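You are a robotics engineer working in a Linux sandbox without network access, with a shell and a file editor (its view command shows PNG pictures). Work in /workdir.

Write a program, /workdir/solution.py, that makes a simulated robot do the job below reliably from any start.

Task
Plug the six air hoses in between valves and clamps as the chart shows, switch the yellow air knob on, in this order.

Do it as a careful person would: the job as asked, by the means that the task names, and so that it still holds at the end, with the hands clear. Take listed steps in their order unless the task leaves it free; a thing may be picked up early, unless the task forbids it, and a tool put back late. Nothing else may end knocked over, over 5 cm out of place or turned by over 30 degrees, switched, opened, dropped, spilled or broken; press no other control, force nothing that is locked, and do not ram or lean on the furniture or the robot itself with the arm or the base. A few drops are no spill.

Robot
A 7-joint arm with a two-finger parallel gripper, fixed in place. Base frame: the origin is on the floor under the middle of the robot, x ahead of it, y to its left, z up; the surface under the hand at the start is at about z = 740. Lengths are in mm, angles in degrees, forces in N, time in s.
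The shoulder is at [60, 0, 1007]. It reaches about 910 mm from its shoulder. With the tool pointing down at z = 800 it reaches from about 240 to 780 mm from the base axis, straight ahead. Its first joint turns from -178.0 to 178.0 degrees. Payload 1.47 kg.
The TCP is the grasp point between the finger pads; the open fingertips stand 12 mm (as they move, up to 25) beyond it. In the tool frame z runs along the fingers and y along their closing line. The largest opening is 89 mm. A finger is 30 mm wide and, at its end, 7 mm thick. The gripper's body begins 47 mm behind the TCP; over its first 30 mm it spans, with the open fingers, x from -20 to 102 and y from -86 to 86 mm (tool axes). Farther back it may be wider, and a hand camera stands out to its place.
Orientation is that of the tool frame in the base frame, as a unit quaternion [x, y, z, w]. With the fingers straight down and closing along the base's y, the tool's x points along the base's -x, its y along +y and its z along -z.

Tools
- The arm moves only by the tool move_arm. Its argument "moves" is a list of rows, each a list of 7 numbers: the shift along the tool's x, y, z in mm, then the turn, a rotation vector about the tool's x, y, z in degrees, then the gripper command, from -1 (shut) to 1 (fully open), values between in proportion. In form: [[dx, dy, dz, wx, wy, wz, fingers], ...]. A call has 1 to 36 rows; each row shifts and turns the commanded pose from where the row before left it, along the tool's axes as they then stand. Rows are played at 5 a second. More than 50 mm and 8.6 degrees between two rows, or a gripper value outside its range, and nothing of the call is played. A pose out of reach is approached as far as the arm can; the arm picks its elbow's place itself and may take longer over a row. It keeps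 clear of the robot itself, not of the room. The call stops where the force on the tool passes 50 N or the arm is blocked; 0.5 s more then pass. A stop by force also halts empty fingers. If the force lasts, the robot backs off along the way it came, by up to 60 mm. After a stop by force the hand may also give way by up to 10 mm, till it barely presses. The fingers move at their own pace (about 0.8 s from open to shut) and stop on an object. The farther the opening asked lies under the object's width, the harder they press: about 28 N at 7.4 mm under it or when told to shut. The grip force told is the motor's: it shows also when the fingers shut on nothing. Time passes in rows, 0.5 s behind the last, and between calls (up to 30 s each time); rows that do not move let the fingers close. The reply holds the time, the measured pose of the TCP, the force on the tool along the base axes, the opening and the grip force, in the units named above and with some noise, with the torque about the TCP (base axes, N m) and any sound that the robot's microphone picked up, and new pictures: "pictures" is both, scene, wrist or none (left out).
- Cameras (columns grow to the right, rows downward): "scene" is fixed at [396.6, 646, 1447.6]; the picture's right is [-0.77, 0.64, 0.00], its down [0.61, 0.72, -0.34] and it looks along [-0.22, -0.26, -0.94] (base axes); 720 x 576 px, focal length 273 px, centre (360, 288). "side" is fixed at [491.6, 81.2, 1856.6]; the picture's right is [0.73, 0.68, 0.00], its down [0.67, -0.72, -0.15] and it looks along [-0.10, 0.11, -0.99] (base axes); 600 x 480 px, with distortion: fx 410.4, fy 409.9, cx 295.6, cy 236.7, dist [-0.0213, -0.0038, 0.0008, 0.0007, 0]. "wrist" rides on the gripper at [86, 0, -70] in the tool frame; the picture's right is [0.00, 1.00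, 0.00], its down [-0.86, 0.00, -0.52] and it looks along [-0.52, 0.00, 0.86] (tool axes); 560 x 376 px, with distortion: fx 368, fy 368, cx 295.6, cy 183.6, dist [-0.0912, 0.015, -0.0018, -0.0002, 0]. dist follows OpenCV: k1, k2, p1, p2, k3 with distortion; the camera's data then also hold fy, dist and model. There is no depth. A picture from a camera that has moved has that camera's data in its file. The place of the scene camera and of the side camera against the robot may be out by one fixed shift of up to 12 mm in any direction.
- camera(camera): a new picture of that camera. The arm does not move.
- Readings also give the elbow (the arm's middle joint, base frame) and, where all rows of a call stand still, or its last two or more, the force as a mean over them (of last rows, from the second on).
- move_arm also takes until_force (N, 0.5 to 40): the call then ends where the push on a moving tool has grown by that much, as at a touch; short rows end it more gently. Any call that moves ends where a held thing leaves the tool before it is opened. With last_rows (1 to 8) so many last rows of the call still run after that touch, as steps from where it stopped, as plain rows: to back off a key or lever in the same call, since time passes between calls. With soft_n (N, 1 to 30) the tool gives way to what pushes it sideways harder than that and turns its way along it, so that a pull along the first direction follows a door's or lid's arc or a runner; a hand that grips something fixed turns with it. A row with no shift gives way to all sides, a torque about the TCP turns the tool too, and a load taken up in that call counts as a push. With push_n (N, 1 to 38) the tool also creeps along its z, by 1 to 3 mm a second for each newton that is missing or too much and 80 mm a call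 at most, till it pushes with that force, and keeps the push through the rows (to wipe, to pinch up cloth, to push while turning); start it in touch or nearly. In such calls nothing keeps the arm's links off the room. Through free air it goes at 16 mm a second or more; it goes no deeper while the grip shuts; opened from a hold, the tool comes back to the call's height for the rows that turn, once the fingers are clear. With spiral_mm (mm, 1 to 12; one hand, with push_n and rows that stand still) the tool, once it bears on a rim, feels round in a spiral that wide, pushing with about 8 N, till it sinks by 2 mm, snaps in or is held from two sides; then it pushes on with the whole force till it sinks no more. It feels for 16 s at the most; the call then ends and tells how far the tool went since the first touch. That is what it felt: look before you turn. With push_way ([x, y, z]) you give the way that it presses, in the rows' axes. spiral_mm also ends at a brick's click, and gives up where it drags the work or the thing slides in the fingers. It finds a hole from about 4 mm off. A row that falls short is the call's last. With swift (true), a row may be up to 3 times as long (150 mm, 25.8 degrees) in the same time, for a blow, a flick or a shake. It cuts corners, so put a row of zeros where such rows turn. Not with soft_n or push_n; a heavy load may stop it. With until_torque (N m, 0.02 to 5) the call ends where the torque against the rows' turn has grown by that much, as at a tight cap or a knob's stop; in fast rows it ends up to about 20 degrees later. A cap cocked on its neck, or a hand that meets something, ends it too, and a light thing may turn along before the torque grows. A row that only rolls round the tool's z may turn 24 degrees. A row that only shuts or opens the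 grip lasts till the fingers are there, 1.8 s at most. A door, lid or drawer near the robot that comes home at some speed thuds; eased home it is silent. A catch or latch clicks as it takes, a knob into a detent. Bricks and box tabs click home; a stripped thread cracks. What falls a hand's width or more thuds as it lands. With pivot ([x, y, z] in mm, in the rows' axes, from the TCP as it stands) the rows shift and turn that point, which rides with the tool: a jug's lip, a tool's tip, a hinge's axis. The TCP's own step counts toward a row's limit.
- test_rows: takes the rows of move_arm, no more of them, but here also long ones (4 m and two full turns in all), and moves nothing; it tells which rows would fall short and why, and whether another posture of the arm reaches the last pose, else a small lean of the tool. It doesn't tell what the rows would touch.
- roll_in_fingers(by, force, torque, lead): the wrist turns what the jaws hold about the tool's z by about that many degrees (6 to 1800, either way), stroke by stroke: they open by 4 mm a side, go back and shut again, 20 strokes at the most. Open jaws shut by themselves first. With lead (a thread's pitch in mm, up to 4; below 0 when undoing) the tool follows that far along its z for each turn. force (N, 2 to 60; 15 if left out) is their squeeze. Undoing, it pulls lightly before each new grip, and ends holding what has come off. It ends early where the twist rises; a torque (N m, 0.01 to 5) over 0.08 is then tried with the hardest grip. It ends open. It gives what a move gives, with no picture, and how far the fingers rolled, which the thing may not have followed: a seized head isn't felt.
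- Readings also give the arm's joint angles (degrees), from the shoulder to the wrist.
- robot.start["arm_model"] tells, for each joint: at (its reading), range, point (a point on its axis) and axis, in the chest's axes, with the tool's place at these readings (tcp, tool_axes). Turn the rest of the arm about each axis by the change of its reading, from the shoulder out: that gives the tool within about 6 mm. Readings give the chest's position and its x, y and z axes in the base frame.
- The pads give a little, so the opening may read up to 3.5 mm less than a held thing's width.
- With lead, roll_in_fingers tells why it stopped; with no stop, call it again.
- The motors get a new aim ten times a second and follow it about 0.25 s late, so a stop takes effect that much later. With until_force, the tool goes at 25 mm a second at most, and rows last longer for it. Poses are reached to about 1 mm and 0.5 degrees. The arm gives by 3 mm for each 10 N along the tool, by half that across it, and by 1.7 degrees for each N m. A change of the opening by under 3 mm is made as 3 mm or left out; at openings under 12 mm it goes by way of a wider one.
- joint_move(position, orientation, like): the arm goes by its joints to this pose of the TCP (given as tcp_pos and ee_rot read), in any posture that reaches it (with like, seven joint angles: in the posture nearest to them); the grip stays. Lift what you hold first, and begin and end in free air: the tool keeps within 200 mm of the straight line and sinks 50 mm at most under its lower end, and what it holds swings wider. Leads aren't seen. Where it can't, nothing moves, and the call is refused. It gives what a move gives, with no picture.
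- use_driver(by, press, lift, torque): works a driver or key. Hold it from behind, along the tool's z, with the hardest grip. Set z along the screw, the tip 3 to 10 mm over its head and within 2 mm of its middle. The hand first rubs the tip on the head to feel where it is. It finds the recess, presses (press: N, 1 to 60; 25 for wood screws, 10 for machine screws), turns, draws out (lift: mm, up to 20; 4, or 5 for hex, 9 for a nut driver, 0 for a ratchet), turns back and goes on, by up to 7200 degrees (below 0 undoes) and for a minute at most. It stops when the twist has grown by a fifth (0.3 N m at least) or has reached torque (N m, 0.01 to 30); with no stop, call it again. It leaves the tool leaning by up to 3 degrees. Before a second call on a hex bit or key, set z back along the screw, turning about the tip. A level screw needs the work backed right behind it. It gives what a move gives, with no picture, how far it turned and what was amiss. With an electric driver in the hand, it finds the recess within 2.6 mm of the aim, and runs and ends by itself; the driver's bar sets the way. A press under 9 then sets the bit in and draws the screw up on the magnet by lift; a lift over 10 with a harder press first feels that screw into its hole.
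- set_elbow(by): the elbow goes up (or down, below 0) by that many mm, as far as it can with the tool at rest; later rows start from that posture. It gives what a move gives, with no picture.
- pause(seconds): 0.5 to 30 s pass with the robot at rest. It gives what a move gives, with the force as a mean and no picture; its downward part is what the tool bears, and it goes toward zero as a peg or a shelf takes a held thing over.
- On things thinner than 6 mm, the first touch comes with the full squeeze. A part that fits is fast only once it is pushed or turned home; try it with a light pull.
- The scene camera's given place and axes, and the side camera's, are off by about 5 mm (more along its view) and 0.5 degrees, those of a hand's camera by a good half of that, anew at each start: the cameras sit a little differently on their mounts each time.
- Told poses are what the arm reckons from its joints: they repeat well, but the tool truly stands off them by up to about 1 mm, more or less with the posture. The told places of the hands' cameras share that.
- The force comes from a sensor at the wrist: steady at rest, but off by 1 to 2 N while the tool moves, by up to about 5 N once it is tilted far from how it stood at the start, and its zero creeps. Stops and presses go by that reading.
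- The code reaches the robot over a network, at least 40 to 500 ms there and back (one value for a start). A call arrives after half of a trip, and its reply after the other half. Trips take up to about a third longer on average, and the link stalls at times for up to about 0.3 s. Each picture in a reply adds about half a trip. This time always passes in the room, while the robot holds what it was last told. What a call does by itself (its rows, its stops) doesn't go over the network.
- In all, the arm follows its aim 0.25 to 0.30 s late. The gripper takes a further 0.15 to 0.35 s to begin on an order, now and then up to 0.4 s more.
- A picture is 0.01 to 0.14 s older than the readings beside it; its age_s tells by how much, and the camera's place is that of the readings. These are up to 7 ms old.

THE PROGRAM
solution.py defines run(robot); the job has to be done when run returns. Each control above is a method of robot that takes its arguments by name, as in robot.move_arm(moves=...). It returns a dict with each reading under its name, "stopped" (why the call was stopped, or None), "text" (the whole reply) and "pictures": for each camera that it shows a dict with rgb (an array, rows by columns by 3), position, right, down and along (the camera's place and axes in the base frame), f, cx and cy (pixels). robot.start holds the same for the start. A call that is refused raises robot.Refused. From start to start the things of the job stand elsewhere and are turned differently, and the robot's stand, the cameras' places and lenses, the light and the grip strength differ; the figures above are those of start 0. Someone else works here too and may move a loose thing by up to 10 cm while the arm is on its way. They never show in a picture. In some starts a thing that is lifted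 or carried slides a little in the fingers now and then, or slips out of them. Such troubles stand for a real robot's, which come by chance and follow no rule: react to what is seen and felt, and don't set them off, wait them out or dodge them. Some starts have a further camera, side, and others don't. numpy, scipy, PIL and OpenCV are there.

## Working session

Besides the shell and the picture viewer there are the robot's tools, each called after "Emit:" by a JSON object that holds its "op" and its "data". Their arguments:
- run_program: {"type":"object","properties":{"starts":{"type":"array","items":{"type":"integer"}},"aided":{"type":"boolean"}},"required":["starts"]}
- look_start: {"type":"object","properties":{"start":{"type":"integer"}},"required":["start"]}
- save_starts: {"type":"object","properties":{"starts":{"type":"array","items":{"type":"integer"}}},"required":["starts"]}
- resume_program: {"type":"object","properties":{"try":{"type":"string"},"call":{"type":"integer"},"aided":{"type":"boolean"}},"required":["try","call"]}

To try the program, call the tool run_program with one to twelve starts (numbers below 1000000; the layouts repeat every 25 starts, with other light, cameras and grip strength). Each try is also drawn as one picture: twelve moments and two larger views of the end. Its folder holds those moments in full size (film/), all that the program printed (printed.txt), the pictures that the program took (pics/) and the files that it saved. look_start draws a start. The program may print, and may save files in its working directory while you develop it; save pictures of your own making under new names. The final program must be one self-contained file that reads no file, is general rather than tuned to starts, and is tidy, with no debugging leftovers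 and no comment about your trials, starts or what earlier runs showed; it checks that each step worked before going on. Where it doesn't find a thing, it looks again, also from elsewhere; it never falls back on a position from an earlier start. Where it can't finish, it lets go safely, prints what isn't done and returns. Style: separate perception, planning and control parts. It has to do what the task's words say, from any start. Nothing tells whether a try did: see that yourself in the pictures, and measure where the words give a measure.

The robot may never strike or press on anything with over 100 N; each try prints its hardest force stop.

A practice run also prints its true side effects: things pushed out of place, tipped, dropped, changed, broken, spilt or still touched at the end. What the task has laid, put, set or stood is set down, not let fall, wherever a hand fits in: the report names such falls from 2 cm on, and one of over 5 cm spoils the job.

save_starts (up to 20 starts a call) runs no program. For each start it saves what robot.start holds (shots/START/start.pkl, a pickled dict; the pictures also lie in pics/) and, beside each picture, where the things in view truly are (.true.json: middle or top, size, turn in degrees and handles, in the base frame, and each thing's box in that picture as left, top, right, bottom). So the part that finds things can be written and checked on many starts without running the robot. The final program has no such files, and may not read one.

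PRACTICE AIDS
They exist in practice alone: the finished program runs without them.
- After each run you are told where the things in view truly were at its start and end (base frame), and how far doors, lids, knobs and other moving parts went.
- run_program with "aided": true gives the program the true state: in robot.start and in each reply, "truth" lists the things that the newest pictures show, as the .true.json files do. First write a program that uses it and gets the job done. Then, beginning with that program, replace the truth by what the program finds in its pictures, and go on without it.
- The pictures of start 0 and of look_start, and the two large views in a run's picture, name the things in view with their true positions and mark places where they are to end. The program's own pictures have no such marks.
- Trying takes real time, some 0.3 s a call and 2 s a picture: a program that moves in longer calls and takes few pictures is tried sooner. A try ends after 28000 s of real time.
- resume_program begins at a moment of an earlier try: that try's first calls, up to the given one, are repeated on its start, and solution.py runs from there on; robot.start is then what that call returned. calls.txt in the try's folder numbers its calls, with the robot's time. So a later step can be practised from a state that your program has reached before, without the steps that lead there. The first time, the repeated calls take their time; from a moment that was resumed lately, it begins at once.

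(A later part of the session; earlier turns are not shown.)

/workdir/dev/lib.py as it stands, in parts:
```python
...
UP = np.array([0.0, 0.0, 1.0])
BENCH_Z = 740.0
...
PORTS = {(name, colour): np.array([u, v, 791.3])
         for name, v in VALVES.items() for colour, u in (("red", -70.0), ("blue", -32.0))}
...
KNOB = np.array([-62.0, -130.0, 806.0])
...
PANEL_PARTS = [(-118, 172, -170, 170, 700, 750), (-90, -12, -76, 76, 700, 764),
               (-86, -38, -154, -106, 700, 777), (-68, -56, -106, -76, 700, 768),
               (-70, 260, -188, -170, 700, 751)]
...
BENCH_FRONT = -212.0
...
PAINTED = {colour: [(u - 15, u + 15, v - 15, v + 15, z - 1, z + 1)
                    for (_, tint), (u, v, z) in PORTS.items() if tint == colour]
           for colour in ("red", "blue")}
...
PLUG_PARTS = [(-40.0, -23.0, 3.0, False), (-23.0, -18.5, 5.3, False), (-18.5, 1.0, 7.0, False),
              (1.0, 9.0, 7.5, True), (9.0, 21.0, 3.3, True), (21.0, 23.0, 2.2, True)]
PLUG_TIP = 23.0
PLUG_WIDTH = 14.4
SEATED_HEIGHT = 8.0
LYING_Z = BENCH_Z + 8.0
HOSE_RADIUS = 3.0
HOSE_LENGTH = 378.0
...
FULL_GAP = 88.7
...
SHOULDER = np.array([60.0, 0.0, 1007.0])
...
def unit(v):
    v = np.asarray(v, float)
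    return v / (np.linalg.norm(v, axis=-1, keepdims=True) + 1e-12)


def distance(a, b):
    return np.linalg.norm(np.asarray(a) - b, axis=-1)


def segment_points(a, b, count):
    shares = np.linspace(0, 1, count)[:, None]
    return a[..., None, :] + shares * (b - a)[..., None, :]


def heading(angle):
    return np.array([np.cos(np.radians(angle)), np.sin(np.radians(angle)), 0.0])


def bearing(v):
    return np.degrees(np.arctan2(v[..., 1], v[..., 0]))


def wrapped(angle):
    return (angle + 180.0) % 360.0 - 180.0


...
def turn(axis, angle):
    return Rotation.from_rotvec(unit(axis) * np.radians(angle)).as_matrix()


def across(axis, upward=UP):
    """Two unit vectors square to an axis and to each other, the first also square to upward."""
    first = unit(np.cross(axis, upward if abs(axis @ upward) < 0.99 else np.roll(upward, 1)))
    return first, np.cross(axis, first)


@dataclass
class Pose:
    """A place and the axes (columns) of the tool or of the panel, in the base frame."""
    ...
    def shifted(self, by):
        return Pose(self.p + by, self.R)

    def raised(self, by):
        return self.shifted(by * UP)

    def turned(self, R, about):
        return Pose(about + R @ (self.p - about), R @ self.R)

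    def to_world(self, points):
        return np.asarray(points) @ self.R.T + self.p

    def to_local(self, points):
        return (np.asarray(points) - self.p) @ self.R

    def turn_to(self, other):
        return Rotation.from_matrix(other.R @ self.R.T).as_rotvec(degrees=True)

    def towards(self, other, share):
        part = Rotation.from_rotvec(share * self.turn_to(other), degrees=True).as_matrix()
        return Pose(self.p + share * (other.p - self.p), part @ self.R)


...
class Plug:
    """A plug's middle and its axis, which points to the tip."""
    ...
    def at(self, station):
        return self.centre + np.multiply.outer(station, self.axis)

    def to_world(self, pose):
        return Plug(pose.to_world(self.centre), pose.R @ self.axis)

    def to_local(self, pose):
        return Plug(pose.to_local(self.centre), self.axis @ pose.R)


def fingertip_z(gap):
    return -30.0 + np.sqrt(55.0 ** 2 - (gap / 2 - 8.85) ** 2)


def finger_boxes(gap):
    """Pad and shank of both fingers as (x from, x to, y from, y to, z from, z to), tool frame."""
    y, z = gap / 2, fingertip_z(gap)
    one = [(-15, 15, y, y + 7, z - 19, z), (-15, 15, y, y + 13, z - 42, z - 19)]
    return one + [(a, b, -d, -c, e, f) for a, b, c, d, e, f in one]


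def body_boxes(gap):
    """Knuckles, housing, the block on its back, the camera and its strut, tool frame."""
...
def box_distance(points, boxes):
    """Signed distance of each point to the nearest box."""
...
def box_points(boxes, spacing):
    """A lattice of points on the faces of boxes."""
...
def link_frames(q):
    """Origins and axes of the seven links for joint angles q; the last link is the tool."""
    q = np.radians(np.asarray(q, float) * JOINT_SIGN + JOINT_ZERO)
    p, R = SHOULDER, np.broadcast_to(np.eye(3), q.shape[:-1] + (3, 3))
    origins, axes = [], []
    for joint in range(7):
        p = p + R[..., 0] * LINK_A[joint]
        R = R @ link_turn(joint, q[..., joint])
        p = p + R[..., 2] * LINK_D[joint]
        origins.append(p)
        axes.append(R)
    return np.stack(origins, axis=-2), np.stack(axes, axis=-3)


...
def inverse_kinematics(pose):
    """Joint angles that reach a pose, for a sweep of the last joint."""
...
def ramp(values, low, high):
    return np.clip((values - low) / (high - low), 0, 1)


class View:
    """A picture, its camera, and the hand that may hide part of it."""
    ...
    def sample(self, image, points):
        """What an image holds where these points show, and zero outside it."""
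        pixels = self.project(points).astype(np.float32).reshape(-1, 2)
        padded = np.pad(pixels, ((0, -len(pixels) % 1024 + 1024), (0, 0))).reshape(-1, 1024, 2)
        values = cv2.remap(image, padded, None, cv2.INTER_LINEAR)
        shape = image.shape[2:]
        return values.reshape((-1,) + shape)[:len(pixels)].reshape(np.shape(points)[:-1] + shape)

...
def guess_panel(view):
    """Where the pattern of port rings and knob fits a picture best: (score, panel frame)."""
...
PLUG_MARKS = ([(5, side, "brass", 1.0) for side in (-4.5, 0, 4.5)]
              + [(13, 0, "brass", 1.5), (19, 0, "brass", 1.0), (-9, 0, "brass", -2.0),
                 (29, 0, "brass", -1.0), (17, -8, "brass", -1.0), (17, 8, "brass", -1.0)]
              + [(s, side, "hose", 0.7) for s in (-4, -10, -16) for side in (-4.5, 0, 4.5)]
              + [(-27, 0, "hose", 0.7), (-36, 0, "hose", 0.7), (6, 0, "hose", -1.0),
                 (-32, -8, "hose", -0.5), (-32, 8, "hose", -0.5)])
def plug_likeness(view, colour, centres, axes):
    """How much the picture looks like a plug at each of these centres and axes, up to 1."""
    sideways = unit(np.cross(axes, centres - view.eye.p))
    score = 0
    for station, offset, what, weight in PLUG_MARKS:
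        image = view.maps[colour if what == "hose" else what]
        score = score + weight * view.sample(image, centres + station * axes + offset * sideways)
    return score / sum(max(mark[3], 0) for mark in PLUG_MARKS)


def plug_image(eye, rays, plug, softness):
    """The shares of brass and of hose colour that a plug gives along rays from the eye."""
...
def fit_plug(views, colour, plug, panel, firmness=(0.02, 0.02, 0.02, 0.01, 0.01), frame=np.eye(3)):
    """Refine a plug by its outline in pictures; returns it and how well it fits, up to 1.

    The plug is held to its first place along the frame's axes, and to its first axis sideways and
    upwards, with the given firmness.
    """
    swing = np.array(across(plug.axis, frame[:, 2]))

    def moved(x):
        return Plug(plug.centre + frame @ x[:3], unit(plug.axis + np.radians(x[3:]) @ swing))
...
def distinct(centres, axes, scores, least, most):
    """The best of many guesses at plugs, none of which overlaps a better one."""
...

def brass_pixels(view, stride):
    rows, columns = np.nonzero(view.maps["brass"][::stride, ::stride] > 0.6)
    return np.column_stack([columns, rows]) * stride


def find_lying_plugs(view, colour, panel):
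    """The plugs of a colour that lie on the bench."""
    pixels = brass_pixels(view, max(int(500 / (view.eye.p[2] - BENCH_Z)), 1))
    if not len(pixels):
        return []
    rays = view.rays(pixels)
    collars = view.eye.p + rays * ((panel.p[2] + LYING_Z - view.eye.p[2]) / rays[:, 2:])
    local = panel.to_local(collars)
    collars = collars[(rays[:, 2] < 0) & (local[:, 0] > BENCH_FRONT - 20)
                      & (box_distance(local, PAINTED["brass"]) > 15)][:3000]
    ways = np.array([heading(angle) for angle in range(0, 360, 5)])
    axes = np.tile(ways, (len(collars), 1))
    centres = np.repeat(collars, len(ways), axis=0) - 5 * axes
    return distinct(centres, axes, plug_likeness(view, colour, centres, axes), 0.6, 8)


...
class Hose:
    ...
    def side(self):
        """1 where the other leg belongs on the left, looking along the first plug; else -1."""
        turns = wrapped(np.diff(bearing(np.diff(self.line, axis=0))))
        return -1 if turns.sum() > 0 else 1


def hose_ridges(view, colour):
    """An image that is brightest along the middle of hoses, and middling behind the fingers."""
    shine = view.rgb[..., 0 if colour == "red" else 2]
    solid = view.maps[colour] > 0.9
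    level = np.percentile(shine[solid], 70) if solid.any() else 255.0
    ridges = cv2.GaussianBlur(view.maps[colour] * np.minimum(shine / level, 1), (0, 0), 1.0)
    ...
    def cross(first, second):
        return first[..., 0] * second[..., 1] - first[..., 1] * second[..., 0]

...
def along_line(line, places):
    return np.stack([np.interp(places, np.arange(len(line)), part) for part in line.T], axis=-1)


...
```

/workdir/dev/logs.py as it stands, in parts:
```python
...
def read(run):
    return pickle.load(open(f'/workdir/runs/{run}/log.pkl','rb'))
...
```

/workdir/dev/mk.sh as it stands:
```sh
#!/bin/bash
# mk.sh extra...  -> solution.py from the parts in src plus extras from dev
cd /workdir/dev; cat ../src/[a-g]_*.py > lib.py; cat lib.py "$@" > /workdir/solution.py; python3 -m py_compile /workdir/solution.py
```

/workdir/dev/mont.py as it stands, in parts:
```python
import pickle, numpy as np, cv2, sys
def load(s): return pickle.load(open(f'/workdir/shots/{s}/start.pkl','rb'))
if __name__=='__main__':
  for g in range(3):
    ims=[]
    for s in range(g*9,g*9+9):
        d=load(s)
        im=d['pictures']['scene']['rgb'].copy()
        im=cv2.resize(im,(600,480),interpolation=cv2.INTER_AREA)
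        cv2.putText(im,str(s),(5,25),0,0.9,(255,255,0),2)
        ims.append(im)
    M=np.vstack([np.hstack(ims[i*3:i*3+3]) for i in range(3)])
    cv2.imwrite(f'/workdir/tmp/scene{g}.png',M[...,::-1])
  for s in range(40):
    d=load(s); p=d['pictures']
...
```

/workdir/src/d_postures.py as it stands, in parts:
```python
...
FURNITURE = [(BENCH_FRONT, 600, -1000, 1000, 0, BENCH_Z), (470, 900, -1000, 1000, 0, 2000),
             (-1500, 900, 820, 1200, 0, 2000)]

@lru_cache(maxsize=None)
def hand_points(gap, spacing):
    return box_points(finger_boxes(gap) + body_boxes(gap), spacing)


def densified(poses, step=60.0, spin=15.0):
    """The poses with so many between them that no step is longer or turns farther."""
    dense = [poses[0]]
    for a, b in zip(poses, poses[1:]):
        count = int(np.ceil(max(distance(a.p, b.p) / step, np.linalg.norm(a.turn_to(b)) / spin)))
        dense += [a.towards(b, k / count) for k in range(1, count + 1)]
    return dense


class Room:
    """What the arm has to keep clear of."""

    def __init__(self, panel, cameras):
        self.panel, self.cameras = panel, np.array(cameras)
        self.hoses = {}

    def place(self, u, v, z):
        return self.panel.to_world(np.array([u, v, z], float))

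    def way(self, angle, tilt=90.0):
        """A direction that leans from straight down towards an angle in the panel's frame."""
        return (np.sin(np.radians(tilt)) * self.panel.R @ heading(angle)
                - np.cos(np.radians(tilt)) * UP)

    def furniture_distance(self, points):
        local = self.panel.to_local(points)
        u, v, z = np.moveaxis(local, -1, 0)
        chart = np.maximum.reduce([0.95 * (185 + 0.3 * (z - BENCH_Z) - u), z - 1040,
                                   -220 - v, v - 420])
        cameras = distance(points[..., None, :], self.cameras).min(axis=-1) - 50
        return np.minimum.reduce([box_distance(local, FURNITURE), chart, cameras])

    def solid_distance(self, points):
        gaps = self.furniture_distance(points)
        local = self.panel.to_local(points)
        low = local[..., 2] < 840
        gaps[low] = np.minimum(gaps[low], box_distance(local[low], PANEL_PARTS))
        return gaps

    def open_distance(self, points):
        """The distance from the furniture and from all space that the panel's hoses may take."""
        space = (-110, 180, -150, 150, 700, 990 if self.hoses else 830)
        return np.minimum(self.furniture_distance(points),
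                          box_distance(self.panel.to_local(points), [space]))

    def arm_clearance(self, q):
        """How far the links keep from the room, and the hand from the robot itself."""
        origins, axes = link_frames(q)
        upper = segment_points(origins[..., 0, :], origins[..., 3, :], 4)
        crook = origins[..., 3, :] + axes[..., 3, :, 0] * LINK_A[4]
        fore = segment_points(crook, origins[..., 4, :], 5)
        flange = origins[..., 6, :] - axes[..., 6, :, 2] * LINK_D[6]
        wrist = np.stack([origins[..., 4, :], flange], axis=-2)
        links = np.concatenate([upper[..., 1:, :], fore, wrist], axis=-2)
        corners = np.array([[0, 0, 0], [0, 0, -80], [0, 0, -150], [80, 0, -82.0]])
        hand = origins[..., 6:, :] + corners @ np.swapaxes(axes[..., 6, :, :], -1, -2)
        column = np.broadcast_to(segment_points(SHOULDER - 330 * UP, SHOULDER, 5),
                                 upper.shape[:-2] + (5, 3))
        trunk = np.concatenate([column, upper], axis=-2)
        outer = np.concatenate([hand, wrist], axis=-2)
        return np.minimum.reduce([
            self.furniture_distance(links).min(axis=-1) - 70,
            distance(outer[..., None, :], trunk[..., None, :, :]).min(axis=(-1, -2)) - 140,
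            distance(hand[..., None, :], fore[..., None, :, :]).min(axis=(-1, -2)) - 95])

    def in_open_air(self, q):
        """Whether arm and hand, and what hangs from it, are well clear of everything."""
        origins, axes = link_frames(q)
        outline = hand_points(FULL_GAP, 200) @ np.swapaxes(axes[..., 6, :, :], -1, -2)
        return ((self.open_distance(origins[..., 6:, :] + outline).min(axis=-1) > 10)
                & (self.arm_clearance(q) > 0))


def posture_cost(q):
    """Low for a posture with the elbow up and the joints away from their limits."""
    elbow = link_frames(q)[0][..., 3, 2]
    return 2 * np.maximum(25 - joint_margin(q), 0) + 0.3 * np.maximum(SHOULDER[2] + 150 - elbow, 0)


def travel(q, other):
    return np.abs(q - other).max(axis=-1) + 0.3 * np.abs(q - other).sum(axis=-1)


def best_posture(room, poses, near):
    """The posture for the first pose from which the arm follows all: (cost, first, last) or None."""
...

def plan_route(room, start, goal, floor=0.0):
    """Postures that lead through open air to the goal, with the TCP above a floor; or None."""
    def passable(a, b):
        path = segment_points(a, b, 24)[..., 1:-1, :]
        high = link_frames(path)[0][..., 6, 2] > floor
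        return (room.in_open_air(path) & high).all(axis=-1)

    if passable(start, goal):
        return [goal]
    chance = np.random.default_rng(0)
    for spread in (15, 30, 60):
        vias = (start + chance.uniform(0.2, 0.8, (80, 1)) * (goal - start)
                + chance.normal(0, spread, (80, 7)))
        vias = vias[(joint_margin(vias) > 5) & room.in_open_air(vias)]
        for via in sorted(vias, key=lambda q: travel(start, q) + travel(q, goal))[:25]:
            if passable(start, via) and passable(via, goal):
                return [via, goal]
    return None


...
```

View /workdir/tmp/a.png

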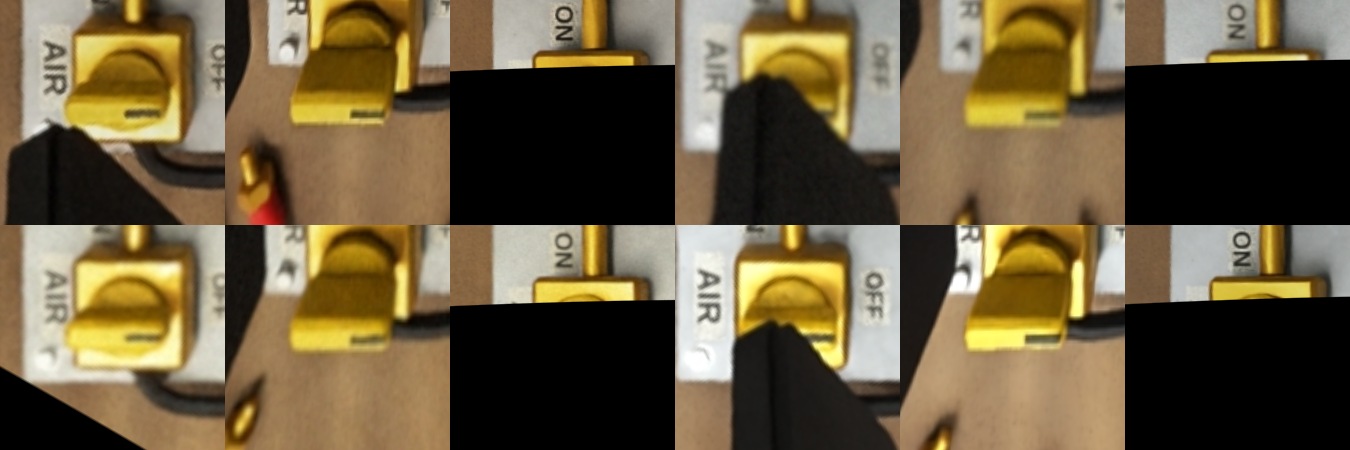

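```bash
cd /workdir/src; python3 - <<'E'
import re
s=open('c_things.py').read()
s=s.replace('''    sideways = unit(np.cross(axes, centres - view.eye.p))
    score = 0
    for station, offset, what, weight in PLUG_MARKS:
        image = view.maps[colour if what == "hose" else what]
        score = score + weight * view.sample(image, centres + station * axes + offset * sideways)
''','''    sideways = unit(np.cross(axes, centres - view.eye.p))
    nearer = np.cross(axes, sideways)
    score = 0
    for station, offset, what, weight in PLUG_MARKS:
        radius = sum(part[2] for part in PLUG_PARTS if part[0] <= station < part[1])
        bulge = np.sqrt(max(radius ** 2 - offset ** 2, 0))
        marks = centres + station * axes + offset * sideways + bulge * nearer
        score = score + weight * view.sample(view.maps[colour if what == "hose" else what], marks)
''')
s=s.replace('''@dataclass
class Hose:''','''def collar_places(views, panel, seated):
    """Places where two pictures show brass that is neither the knob nor a seated plug."""
    known = PAINTED["brass"] + [(u - 7, u + 7, v - 7, v + 7, z, z + 7)
                                for u, v, z in (PORTS[port] for port in seated)]
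    strange = [view.maps["brass"] * (1 - view.outline(panel, known)).astype(np.float32)
               for view in views]
    heights = panel.p[2] + np.arange(LYING_Z - 2, 1000, 2.0)
    places = [np.empty((0, 3))]
    for (view, brass), (other, its_brass) in itertools.combinations(zip(views, strange), 2):
        pixels = bright_pixels(brass, 2)
        if len(pixels):
            rays = view.rays(pixels[::len(pixels) // 2000 + 1])[:, None]
            points = view.eye.p + rays * (heights[:, None] - view.eye.p[2]) / rays[..., 2:]
            places.append(points[other.sample(its_brass, points) > 0.6])
    places = np.unique(np.round(np.vstack(places) / 3), axis=0) * 3
    return places[box_distance(panel.to_local(places), PANEL_PARTS) > 2]


def find_loose_plugs(views, colour, panel, seated):
    """The plugs of a colour that are in no port, from pictures taken from different sides."""
    collars = collar_places(views, panel, seated)
    collars = collars[::len(collars) // 1500 + 1]
    ways = np.array([np.sin(tilt) * heading(angle) - np.cos(tilt) * UP
                     for tilt in np.radians(np.arange(0.1, 140, 10))
                     for angle in np.arange(0, 360, 10 / np.sin(tilt))])
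    axes = np.tile(ways, (len(collars), 1))
    centres = np.repeat(collars, len(ways), axis=0) - 5 * axes
    coloured = sum(view.sample(view.maps[colour], centres - 15 * axes) > 0.5 for view in views) > 1
    if not coloured.any():
        return []
    centres, axes = centres[coloured], axes[coloured]
    scores = np.sort([plug_likeness(view, colour, centres, axes) for view in views], axis=0)
    fits = [fit_plug(views, colour, guess, panel)
            for guess in distinct(centres, axes, scores[-2:].mean(axis=0), 0.5, 4)]
    return [plug for plug, fit in sorted(fits, key=lambda pair: -pair[1]) if fit > 0.55]


def knob_angle(view, panel):
    """Where the knob's mark points in the panel's frame (0 is off, 90 on); None if it is hidden."""
    angles = np.arange(-180, 180, 2)
    marks = np.array([[KNOB + radius * heading(angle) + offset * heading(angle + 90)
                       for radius in range(7, 17) for offset in (-3.6, 0, 3.6)]
                      for angle in angles])
    shine = np.log(view.sample(view.rgb, panel.to_world(marks))[..., 0] + 8)
    left, middle, right = np.median(shine.reshape(len(angles), -1, 3), axis=1).T
    contrast = cv2.blur(np.minimum(left, right) - middle, (1, 3))[:, 0]
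    return float(angles[contrast.argmax()]) if contrast.max() > 0.1 else None


@dataclass
class Hose:''')
s=s.replace('''def brass_pixels(view, stride):
    rows, columns = np.nonzero(view.maps["brass"][::stride, ::stride] > 0.6)''','''def bright_pixels(image, stride):
    rows, columns = np.nonzero(image[::stride, ::stride] > 0.6)''')
s=s.replace('brass_pixels(view, max(','bright_pixels(view.maps["brass"], max(')
s=s.replace('''        return -1 if turns.sum() > 0 else 1
''','''        return -1 if turns.sum() > 0 else 1

    @property
    def untwisted(self):
        """Whether it lies as an open U, so that it is known how it will hang."""
        half = len(self.line) // 2
        return distance(self.line[:half - 6, None], self.line[half + 6:]).min() > 18
''')
open('c_things.py','w').write(s)

s=open('d_postures.py').read()
a=s.index('@lru_cache'); b=s.index('def densified')
s=s[:a]+'''@lru_cache(maxsize=None)
def hand_points(gap, spacing):
    """Points on the fingers and on the rest of the hand, in the tool frame."""
    return box_points(finger_boxes(gap), spacing / 2), box_points(body_boxes(gap), spacing)


def plug_beads(plug):
    """Balls that fill a plug, as rows of x, y, z and radius."""
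    return np.column_stack([plug.at(np.array([-19.0, -12, -4, 4, 12, 20])), [5, 7, 7, 8, 4, 3]])


def hose_beads(line):
    points = along_line(line, np.arange(0, len(line) - 0.9, 0.5))
    return np.column_stack([points, np.full(len(points), HOSE_RADIUS)])


def arch_beads(plug, other):
    """Balls along the likely arch of a hose between two plugs, wider where it is less sure."""
    t = np.linspace(0, 1, 41)[:, None]
    weights = np.hstack([(1 - t) ** 3, 3 * t * (1 - t) ** 2, 3 * t ** 2 * (1 - t), t ** 3])
    for reach in np.arange(20.0, 300, 10):
        stations = -PLUG_TIP - np.array([0, reach])
        line = weights @ np.vstack([plug.at(stations), other.at(stations[::-1])])
        along = np.append(0, np.cumsum(distance(line[1:], line[:-1])))
        if along[-1] > HOSE_LENGTH:
            break
    even = along_line(line, np.interp(t[:, 0] * along[-1], along, np.arange(len(line))))
    return np.column_stack([even, HOSE_RADIUS + 40 * np.minimum(t, 1 - t)])


'''+s[b:]
a=s.index('class Room'); b=s.index('    def arm_clearance')
s=s[:a]+'''class Room:
    """What the arm has to keep clear of."""

    def __init__(self, panel, cameras):
        self.panel, self.cameras = panel, np.array(cameras)
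        self.seated = set()
        self.arches = {}
        self.loose_end = None

    def place(self, u, v, z):
        return self.panel.to_world(np.array([u, v, z], float))

    def way(self, angle, tilt=90.0):
        """A direction that leans from straight down towards an angle in the panel's frame."""
        return (np.sin(np.radians(tilt)) * self.panel.R @ heading(angle)
                - np.cos(np.radians(tilt)) * UP)

    def seated_plug(self, port):
        return Plug(self.panel.to_world(PORTS[port]) + SEATED_HEIGHT * UP, -UP)

    def furniture_distance(self, points):
        local = self.panel.to_local(points)
        u, v, z = np.moveaxis(local, -1, 0)
        chart = np.maximum.reduce([0.95 * (185 + 0.3 * (z - BENCH_Z) - u), z - 1040,
                                   -220 - v, v - 420])
        cameras = distance(points[..., None, :], self.cameras).min(axis=-1) - 50
        return np.minimum.reduce([box_distance(local, FURNITURE), chart, cameras])

    def solid_distance(self, points):
        plugs = [(u - 7, u + 7, v - 7, v + 7, 700, z + SEATED_HEIGHT + PLUG_TIP)
                 for u, v, z in (PORTS[port] for port in self.seated)]
        gaps = self.furniture_distance(points)
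        local = self.panel.to_local(points)
        low = local[..., 2] < 840
        gaps[low] = np.minimum(gaps[low], box_distance(local[low], PANEL_PARTS + plugs))
        return gaps

    def open_distance(self, points):
        """The distance from the furniture and from all space that the panel's hoses may take."""
        spaces = [(-110, 180, -150, 150, 700, 990 if self.seated else 830)]
        if self.loose_end is not None:
            u, v, _ = self.panel.to_local(self.loose_end)
            spaces.append((u - 40, u + 40, v - 40, v + 40, 700, 990))
        return np.minimum(self.furniture_distance(points),
                          box_distance(self.panel.to_local(points), spaces))

    def brushing(self, poses, gap, beads=()):
        """For each pose, how much the hand brushes hoses; infinite where it meets a solid."""
        p, R = np.array([pose.p for pose in poses])[:, None], np.array([pose.R for pose in poses])
        fingers, body = (self.solid_distance(p + points @ np.swapaxes(R, 1, 2)).min(axis=1)
                         for points in hand_points(gap, 16))
        beads = np.vstack([np.reshape(beads, (-1, 4)), *self.arches.values()])
        apart = box_distance((beads[:, :3] - p) @ R, finger_boxes(gap) + body_boxes(gap))
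        brushed = 4 * np.clip(1 - apart / (beads[:, 3] + 4), 0, 2).sum(axis=1)
        return np.where((fingers > 2.5) & (body > 5), brushed, np.inf)

    def above(self, pose):
        """A pose raised into open air."""
        outline = pose.to_world(np.vstack(hand_points(FULL_GAP, 200)))
        heights = np.arange(0.0, 400, 20)
        clear = self.open_distance(outline + heights[:, None, None] * UP).min(axis=1) > 20
        return pose.raised(heights[clear.argmax() if clear.any() else -1])

'''+s[b:]
a=s.index('    def in_open_air'); b=s.index('def posture_cost')
s=s[:a]+'''    def in_open_air(self, q):
        """Whether arm and hand are well clear of everything."""
        origins, axes = link_frames(q)
        outline = np.vstack(hand_points(FULL_GAP, 200)) @ np.swapaxes(axes[..., 6, :, :], -1, -2)
        return ((self.open_distance(origins[..., 6:, :] + outline).min(axis=-1) > 10)
                & (self.arm_clearance(q) > 0))

    def hangs_free(self, q, held):
        """Whether a hose that hangs from a held plug is in open air, and over the bench."""
        origins, axes = link_frames(q)
        drop = 300 + 100 * axes[..., 6, 2, :] @ held.axis
        end = origins[..., 6, :] - drop[..., None] * UP
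        return (self.open_distance(end) > 0) & (self.panel.to_local(end)[..., 0] > BENCH_FRONT)


'''+s[b:]
a=s.index('def plan_route'); b=s.index('    if passable(start, goal)')
s=s[:a]+'''def plan_route(room, start, goal, held=None):
    """Postures that lead through open air to the goal, also for a held plug's hose; or None."""
    def passable(a, b):
        path = segment_points(a, b, 24)[..., 1:-1, :]
        return room.in_open_air(path).all() and (held is None or room.hangs_free(path, held).all())

'''+s[b:]
s=s.replace('''def travel(q, other):''','''def reach_cost(pose):
    q = inverse_kinematics(pose)
    return posture_cost(q).min() if len(q) else np.inf


def travel(q, other):''')
s+='''

'''
open('d_postures.py','w').write(s.rstrip('\n')+'\n')
E
cat > e_plans.py <<'E'


def grip_for(slant, depth):
    """A plug as it lies in the fingers, slanting towards the camera's side.

    One corner of the fingertips reaches past the plug's axis by the depth; the other stays behind
    the collar's face, so that it clears the port.
    """
    s, c = np.sin(np.radians(slant)), np.cos(np.radians(slant))
    axis, under = np.array([s, 0, c]), np.array([-c, 0, s])
    corner = np.array([-15.0, 0, fingertip_z(PLUG_WIDTH)])
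    return Plug(corner - depth * under - (5.0 - 30 * s) * axis, axis)


BENCH_GRIP = grip_for(36, 6.5)
STANDING_GRIPS = [(0.0, grip_for(36, 8)), (4.0, grip_for(30, 8)), (4.0, grip_for(42, 8))]
OPENING = 28.0
LIFT = 330.0
HEADINGS = range(0, 360, 15)


def holding_pose(grip, plug, forward):
    """The tool's pose that has a plug in this grip, with the fingers leaning forward past it."""
    def axes(axis, beyond):
        beyond = unit(beyond - (beyond @ axis) * axis)
        return np.column_stack([axis, beyond, np.cross(axis, beyond)])

    R = axes(plug.axis, forward) @ axes(grip.axis, np.array([-1.0, 0, 0])).T
    return Pose(plug.centre - R @ grip.centre, R)


def backed_off(pose, by=70.0):
    return pose.shifted(-by * pose.R[:, 2])


def finger_room(pose, opening, beads):
    """How far the open fingers keep from the beads on their way down to a pose."""
    points = np.stack([pose.raised(height).to_local(beads[:, :3]) for height in (0, 6)])
    return (box_distance(points, finger_boxes(opening)) - beads[:, 3]).min()


def tangle_cost(hose):
    """How badly a hose may catch on others when it is lifted by its first plug.

    It comes free best when it lies on top nearest to its bend, and the crossed leg trails.
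    """
    if not hose.crossed:
        return 0.0
    middle = len(hose.line) // 2
    above = min(hose.crossed, key=lambda crossing: abs(crossing[0] - middle))[1]
    if all(clearly > 0 for _, clearly in hose.crossed):
        return 5.0
    held_leg = np.mean([place for place, _ in hose.crossed]) < middle
    return 20.0 + 200.0 * (above < 0) + 100.0 * held_leg


@dataclass
class Take:
    """A way to take a hose off the bench and lift it."""
    hose: Hose
    pose: Pose
    opening: float
    width: float
    top: Pose = None
    posture: np.ndarray = None

    def lead_in(self, room):
        hover = backed_off(self.pose, 50).raised(15)
        return [room.above(hover.raised(30)), hover]


def plan_lift(room, take, near):
    """Add to a take where it lifts the hose, and the posture; returns its cost and last posture."""
    if not np.isfinite(room.brushing([take.pose.raised(3)], take.opening)[0]):
        return None
    u, v, _ = room.panel.to_local((take.hose.line[0] + take.hose.line.mean(axis=0)) / 2)
    over = room.place(max(u, -90), v, take.pose.p[2] + LIFT)
    for inward in (0, 60, 120):
        take.top = Pose(over - inward * heading(bearing(over)), take.pose.R)
        found = best_posture(room, take.lead_in(room) + [take.pose, take.pose.raised(80), take.top],
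                             near)
        if found:
            take.posture = found[1]
            return found[0] + 0.1 * inward, found[2]
    return None


def plan_pick(room, ends, beads, near):
    """The best of some (cost, hose) to take by its first plug in the grip for plugging; or None."""
    options = []
    for cost, hose in ends:
        take = Take(hose, holding_pose(BENCH_GRIP, hose.plugs[0], -UP), OPENING, PLUG_WIDTH)
        if (hose.untwisted and tangle_cost(hose) < 10 and finger_room(take.pose, OPENING, beads) > 1
                and (lift := plan_lift(room, take, near))):
            options.append((cost + lift[0] + tangle_cost(hose), take))
    return min(options, key=lambda option: option[0])[1] if options else None


def pinch_pose(spot, towards, lean, bench):
    """Fingers round a spot, just over the bench, leaning this way with the camera on top."""
    s, c = np.sin(np.radians(lean)), np.cos(np.radians(lean))
    x, z = c * towards + s * UP, s * towards - c * UP
    height = spot[2] - bench - 1
    inward = min(15.0, height / (2 * s + 1e-6))
    held = [inward - 15, 0, fingertip_z(PLUG_WIDTH) - (height - inward * s) / c]
    R = np.column_stack([x, np.cross(z, x), z])
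    return Pose(spot - R @ held, R)


def pinch_options(room, hose, beads):
    """Ways to take a hose by its first plug or leg: (cost, take, the plug if the leg were stiff)."""
    plug, bench = hose.plugs[0], room.panel.p[2] + BENCH_Z
    spots = [(0.0, plug.at(-8), plug, PLUG_WIDTH)]
    for k in (3, 5, 7, 10, 13, 17):
        along = unit(hose.line[k - 1] - hose.line[k + 1])
        ahead = PLUG_TIP + k * HOSE_LENGTH / (len(hose.line) - 1)
        spots.append((25.0 + k, hose.line[k], Plug(hose.line[k] + ahead * along, along),
                      2 * HOSE_RADIUS))
    options = []
    for (cost, spot, stiff, width), skew, sense, lean in itertools.product(
            spots, (0, -20, 20, -35, 35), (1, -1), (0, 20, 35)):
        take = Take(hose, pinch_pose(spot, turn(UP, skew) @ stiff.axis * sense, lean, bench),
                    width + 11 + 0.45 * abs(skew), width)
        if (lean or not skew) and finger_room(take.pose, take.opening, beads) > 1:
            options.append((cost + 0.6 * abs(skew) + 0.2 * lean, take, stiff))
    return options


# How a hose comes to lie when it is lowered by a plug: along that plug, and towards the other leg.
LAID_HOSE = along_line(np.array([[25.0, 0], [-100, 0], [-160, 10], [-185, 45], [-160, 80],
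                                 [-100, 95], [25, 115]]), np.arange(0, 6.01, 0.1))


def laying_places(room, hose, others):
    """Where to lay a hose's first plug so that it is easy to pick: (cost, plug), best first."""
    half = np.sign(room.panel.to_local(hose.line.mean(axis=0))[1])
    places = []
    for u, v, off in itertools.product(range(-100, 151, 25), range(225, 551, 25),
                                       (0, 20, -20, 40, -40, 60, -60, 80, -80)):
        centre = room.place(u, half * v, LYING_Z)
        angle = bearing(centre - SHOULDER) + off
        line = centre + LAID_HOSE @ [heading(angle), heading(angle + 90 * hose.side)]
        local = room.panel.to_local(line)
        if (local[:, 0].min() < BENCH_FRONT + 10 or local[-1, 0] < BENCH_FRONT + 60
                or room.open_distance(line + 40 * UP).min() < 30):
            continue
        apart = distance(line[:, None], others[:, :3]).min(axis=1, initial=100.0)
        if apart[:7].min() > 26:
            cost = (1.5 * np.sum(apart < 15) + 25 * (apart[-3:].min() < 30) + 0.15 * abs(off)
                    + 0.1 * abs(distance(centre[:2], SHOULDER[:2]) - 520))
            places.append((cost, Plug(centre, heading(angle))))
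    return sorted(places, key=lambda place: place[0])


def plan_laying(room, pose, stiff, places, near):
    """Where the hand, holding a plug from a pose, sets it down: (cost, pose, posture) or None."""
    for cost, plug in places[:200:4]:
        swing = turn(UP, bearing(plug.axis) - bearing(stiff.axis))
        down = pose.turned(swing, stiff.centre).shifted((plug.centre - stiff.centre) * [1, 1, 0])
        pick = holding_pose(BENCH_GRIP, plug, -UP)
        if reach_cost(down.raised(LIFT)) + reach_cost(pick) < 60 and np.isfinite(
                room.brushing([down.raised(3), pick.raised(3)], OPENING).sum()):
            found = best_posture(room, [down.raised(LIFT), down], near)
            if found and best_posture(room, [pick, pick.raised(LIFT)], near):
                return cost + found[0], down, found[1]
    return None


def plan_fetch(room, ends, plugs, near):
    """How to move one of some (cost, hose) to where it can be picked: (take, pose, posture)."""
    hoses = [hose for _, hose in ends]
    beads = bench_beads(hoses, plugs)
    options = sorted(((cost + extra + tangle_cost(hose), take, stiff) for cost, hose in ends
                      for extra, take, stiff in pinch_options(room, hose, beads)),
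                     key=lambda option: option[0])
    plans, places = [], {}
    for cost, take, stiff in options:
        if plans and (len(plans) > 3 or cost > min(plan[0] for plan in plans) - 30):
            break
        lift = plan_lift(room, take, near)
        if lift is None:
            continue
        if id(take.hose) not in places:
            own = bench_beads([take.hose], take.hose.plugs)
            others = beads[distance(beads[:, None], own).min(axis=1) > 0.1]
            places[id(take.hose)] = laying_places(room, take.hose, others)
        laying = plan_laying(room, take.pose, stiff, places[id(take.hose)], lift[1])
        if laying:
            plans.append((cost + lift[0] + laying[0], take, *laying[1:]))
    return min(plans, key=lambda plan: plan[0])[1:] if plans else None


def bench_beads(hoses, plugs):
    return np.vstack([hose_beads(hose.line) for hose in hoses] + [plug_beads(p) for p in plugs])


def twist_cost(bend, towards):
    """The cost of a hose that is made to bend one way from a plug but has to go another."""
    return 0.3 * np.maximum(np.abs(wrapped(bearing(bend) - bearing(towards))) - 45, 0)


def approach_costs(room, poses, beads=()):
    """For each pose at a plug, the cost of getting there and away again."""
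    costs = room.brushing([pose.raised(2) for pose in poses], OPENING, beads)
    for k in np.nonzero(np.isfinite(costs))[0]:
        way = [backed_off(poses[k], 35)] + [backed_off(poses[k]).raised(z) for z in (0, 60, 120)]
        costs[k] += room.brushing(way, OPENING, beads).max() / 2 + reach_cost(poses[k]) / 2
    return costs


def seating_options(room, grip, port, first=None):
    """Ways to put a plug into a port, given the hose's first port if that is in: (cost, pose)."""
    plug = room.seated_plug(port)
    own = arch_beads(room.seated_plug(first), plug)[:-9] if first else ()
    poses = [holding_pose(grip, plug, room.way(angle)) for angle in HEADINGS]
    return [option for option in zip(approach_costs(room, poses, own), poses)
            if np.isfinite(option[0])]


def second_plug_options(room, plug, first, port, grip, seatings, step=1):
    """Ways to bring a hose's loose plug to its port: (cost, pose to take, pose to seat)."""
    start, goal = room.seated_plug(first), room.seated_plug(port)
    own = np.vstack([arch_beads(start, plug)[:-9]])
    poses = [holding_pose(grip, plug, heading(angle)[:2] @ across(plug.axis))
             for angle in HEADINGS[::step]]
    bend = unit(np.cross(np.cross(plug.axis, start.centre - plug.centre), plug.axis))
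    return [(cost + extra + 0.1 * np.linalg.norm(take.turn_to(seat))
             + twist_cost(seat.R @ (bend @ take.R), start.centre - goal.centre), take, seat)
            for cost, take in zip(approach_costs(room, poses, own), poses) if np.isfinite(cost)
            for extra, seat in seatings]


def crossing_cost(room, start, goal):
    """The cost of moving a plug straight across the arches of other hoses."""
    path = segment_points(start[:2], goal[:2], 20)[:, None]
    return sum(30 * ramp(distance(path, beads[:, :2]).min(), 30, 5) for beads in room.arches.values())


def landing_options(room, first, port):
    """Where the loose plug may stand once the first is in: (cost of the rest, place)."""
    start, goal = room.seated_plug(first).centre, room.seated_plug(port).centre
    grip = STANDING_GRIPS[0][1]
    seatings, options = seating_options(room, grip, port, first), []
    for angle, reach in itertools.product(HEADINGS, (80, 105, 130)):
        u, v, _ = room.panel.to_local(start + reach * room.way(angle))
        floor = 750.0 if box_distance(np.array([u, v, 745.0]), PANEL_PARTS[:1]) < 0 else BENCH_Z
        plug = Plug(room.place(u, v, floor + PLUG_TIP), -UP)
        space = box_distance(np.array([u, v, 775.0]), [b for b in PANEL_PARTS if b[5] > 760])
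        if space > 22 and u > BENCH_FRONT + 40:
            rest = [option[0] for option in
                    second_plug_options(room, plug, first, port, grip, seatings, 2)]
            options += [(min(rest) + crossing_cost(room, plug.centre, goal) + 1.5 * max(45 - space, 0)
                         + 0.1 * distance(plug.centre, goal), plug.centre)] if rest else []
    return options


@dataclass
class Placing:
    """A way to put in a hose's first plug, and where its other plug comes to stand."""
    cost: float
    port: tuple
    seat: Pose
    landing: np.ndarray
    hang: np.ndarray

    def way_in(self, grip):
        """Poses from high over the panel, by setting the other plug down, to over the port."""
        aside = (self.landing - self.hang - grip.to_world(self.seat).centre) * [1, 1, 0]
        over = self.seat.shifted(aside)
        return [over.raised(360), over.raised(130), self.seat.raised(50)]


def plan_placings(room, ports, near):
    """The best placing for each side (1 or -1) on which the hose may lie when it is picked."""
    options = {1: [], -1: []}
    for first, other in (ports, ports[::-1]):
        start, goal = room.seated_plug(first).centre, room.seated_plug(other).centre
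        landings = landing_options(room, first, other)
        for (cost, seat), side in itertools.product(seating_options(room, BENCH_GRIP, first), options):
            hang = -90.0 * side * seat.R[:, 1]
            options[side] += [
                Placing(cost + rest + twist_cost(hang, goal - start)
                        + 0.4 * distance(place[:2], (start + hang)[:2]), first, seat, place, hang)
                for rest, place in landings if distance(place[:2], (start + hang)[:2]) < 60]
    best = {}
    for side, placings in options.items():
        for placing in sorted(placings, key=lambda placing: placing.cost)[:40]:
            out = backed_off(placing.seat)
            if best_posture(room, placing.way_in(BENCH_GRIP) + [placing.seat, out, room.above(out)],
                            near):
                best[side] = placing
                break
    return best


def plan_transfer(room, take, seat, first):
    """Poses that carry a hose's second plug round other hoses to over its port, and their cost."""
    over, anchor = seat.raised(55), room.seated_plug(first).centre
    lifted = take.raised(max(over.p[2] - take.p[2], 20))
    sideways = across(unit(over.p - lifted.p))[0]
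    options = []
    for out, up in itertools.product((0, 40, -40, 80, -80), (0, 60)):
        path = [lifted, lifted.towards(over, 0.5).shifted(out * sideways + up * UP), over]
        stretch = max(distance(path[1].p, anchor) - 230, 0)
        options.append((room.brushing(densified(path, 25), PLUG_WIDTH).max() + 0.1 * abs(out)
                        + 0.15 * up + stretch, path))
    return min(options, key=lambda option: option[0])


def plan_second_plug(room, plug, first, port, near):
    """How to bring the loose plug to its port: (grip, take, transfer, seat, posture) or None."""
    options = [(extra + cost, grip, take, seat) for extra, grip in STANDING_GRIPS
               for cost, take, seat in second_plug_options(
                   room, plug, first, port, grip, seating_options(room, grip, port, first))]
    plans = []
    for cost, grip, take, seat in sorted(options, key=lambda option: option[0])[:150]:
        detour, transfer = plan_transfer(room, take, seat, first)
        hover, out = backed_off(take), backed_off(seat)
        found = np.isfinite(detour) and best_posture(
            room, [room.above(hover), hover, take, *transfer, seat, out, room.above(out)], near)
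        if found:
            plans.append((cost + detour + found[0] / 2, grip, take, transfer, seat, found[1]))
        if len(plans) > 7:
            break
    return min(plans, key=lambda plan: plan[0])[1:] if plans else None


def plan_knob(room, angle, near):
    """Poses that hold the knob's handle and turn it from an angle to on: (poses, posture) or None."""
    top, options = room.panel.to_world(KNOB), []
    for flip, lean in itertools.product((0, 180), (0, 15, -15, 30, -30)):
        upright = pinch_pose(top - 7 * UP, room.way(angle + flip), 0, top[2] - 15)
        hold = upright.turned(turn(upright.R[:, 1], lean), top - 7 * UP)
        poses = [hold.turned(turn(UP, part), top) for part in np.linspace(0, 98 - angle, 8)]
        ends = [room.above(pose.raised(40)) for pose in (poses[0], poses[-1])]
        brushed = room.brushing(poses + [p.raised(z) for p in poses[::7] for z in (50, 100)], 12)
        found = best_posture(room, [ends[0], *poses, ends[1]], near)
        if found:
            options.append((brushed[len(poses):].max() + 0.3 * abs(lean) + found[0], poses, found[1]))
    return min(options, key=lambda option: option[0])[1:] if options else None
E
cd ../dev; ./mk.sh; cat > t6.py <<'E'
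import sys,time
from lib import *
from mont import load
def rep(room,pl):
    l=room.panel.to_local
    return '%s cost %.0f psi %.0f land %s'%(pl.port,pl.cost,wrapped(bearing(pl.seat.R[:,2]@room.panel.R)),l(pl.landing)[:2].round())
for s in map(int,sys.argv[1:]):
    st=load(s); vs={k:View(p) for k,p in st['pictures'].items()}
    P=max((guess_panel(v) for v in vs.values()),key=lambda g:g[0])[1]
    room=Room(P,[v.eye.p for k,v in vs.items() if k!='wrist']); q=np.array(st['joint angles'])
    print('== start',s,'robot at',P.to_local(SHOULDER).round())
    for valve,clamp in (('1','B'),('2','A'),('3','C')):
        for colour in ('blue','red'):
            ports=((valve,colour),(clamp,colour)); t=time.time()
            best=plan_placings(room,ports,q); t1=time.time()-t
            for side,pl in best.items(): print('  ',side,rep(room,pl))
            pl=min(best.values(),key=lambda p:p.cost); room.seated.add(pl.port); room.loose_end=pl.landing
            other=ports[1-ports.index(pl.port)]; t=time.time()
            r=plan_second_plug(room,Plug(pl.landing,-UP),pl.port,other,q)
            if r:
                grip,take,tr,seat,_=r
                print('      second slant %.0f psi2 %.0f psi3 %.0f via %s'%(np.degrees(np.arcsin(grip.axis[0])),bearing(take.R[:,2]@P.R),bearing(seat.R[:,2]@P.R),P.to_local(tr[1].p).round()),'t %.1f %.1f'%(t1,time.time()-t))
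            else: print('      NO SECOND')
            room.seated.add(other); room.loose_end=None; room.arches[ports]=arch_beads(*map(room.seated_plug,ports))
    k=plan_knob(room,0,q); print('knob',k and ((k[0][0].R.T@P.R)[[0,2]].round(2).tolist(),k[1].round()))
E
python3 t6.py 0 15
```

```text
== start 0 robot at [-518.  105. 1007.]
   1 ('1', 'blue') cost 32 psi 90 land [48. 48.]
   -1 ('1', 'blue') cost 32 psi -90 land [48. 48.]
      second slant 36 psi2 -90 psi3 -105 via [ 43.  42. 877.] t 1.8 0.9
   1 ('1', 'red') cost 38 psi 90 land [35. 48.]
   -1 ('1', 'red') cost 38 psi -90 land [35. 48.]
      second slant 36 psi2 -90 psi3 -90 via [ 69.  43. 877.] t 2.2 1.1
   1 ('2', 'blue') cost 36 psi 105 land [25. 57.]
   -1 ('2', 'blue') cost 27 psi 15 land [-66. 126.]
      second slant 36 psi2 -90 psi3 -90 via [-16. 138. 877.] t 3.1 1.2
   1 ('A', 'red') cost 88 psi -75 land [-27. 112.]
   -1 ('2', 'red') cost 58 psi -15 land [-36. 126.]
      second slant 36 psi2 -75 psi3 -75 via [ 32. 177. 877.] t 2.9 1.0
   1 ('3', 'blue') cost 25 psi 15 land [   2. -174.]
   -1 ('3', 'blue') cost 73 psi 90 land [-162.  -48.]
      second slant 36 psi2 60 psi3 60 via [   8. -159.  877.] t 2.8 1.2
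   1 ('3', 'red') cost 52 psi 30 land [  -5. -161.]
   -1 ('3', 'red') cost 121 psi 90 land [-171.  -75.]
      second slant 42 psi2 60 psi3 60 via [  39. -153.  877.] t 3.0 1.5
knob ([[0.87, 0.0, 0.5], [0.5, -0.0, -0.87]], array([ 26., -13., -12., 129.,  20.,  39., -45.]))
== start 15 robot at [-526.   -0. 1007.]
   1 ('1', 'blue') cost 32 psi 90 land [48. 48.]
   -1 ('1', 'blue') cost 32 psi -90 land [48. 48.]
      second slant 36 psi2 -90 psi3 -105 via [ 43.  42. 877.] t 1.8 1.5
   1 ('1', 'red') cost 40 psi 90 land [35. 48.]
   -1 ('1', 'red') cost 40 psi -90 land [35. 48.]
      second slant 36 psi2 -75 psi3 -90 via [ 67.  42. 877.] t 2.3 0.9
   1 ('2', 'blue') cost 34 psi 105 land [59. 53.]
   -1 ('2', 'blue') cost 27 psi 15 land [-66. 126.]
      second slant 36 psi2 -75 psi3 -75 via [-21. 137. 877.] t 2.9 1.1
   1 ('2', 'red') cost 135 psi 60 land [ 21. -53.]
   -1 ('2', 'red') cost 58 psi -15 land [-36. 126.]
      second slant 36 psi2 -75 psi3 -75 via [ 32. 177. 877.] t 2.9 1.2
   1 ('3', 'blue') cost 25 psi 15 land [   2. -174.]
   -1 ('3', 'blue') cost 65 psi 120 land [-158.  -82.]
      second slant 36 psi2 60 psi3 60 via [   8. -159.  877.] t 2.7 1.1
   1 ('3', 'red') cost 47 psi 30 land [  -5. -161.]
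   -1 ('3', 'red') cost 116 psi 90 land [-171.  -75.]
      second slant 36 psi2 75 psi3 75 via [  44. -154.  877.] t 2.9 1.2
knob ([[0.97, 0.0, 0.26], [0.26, -0.0, -0.97]], array([ 28., -11.,  -1., 122.,   5.,  55., -20.]))
```

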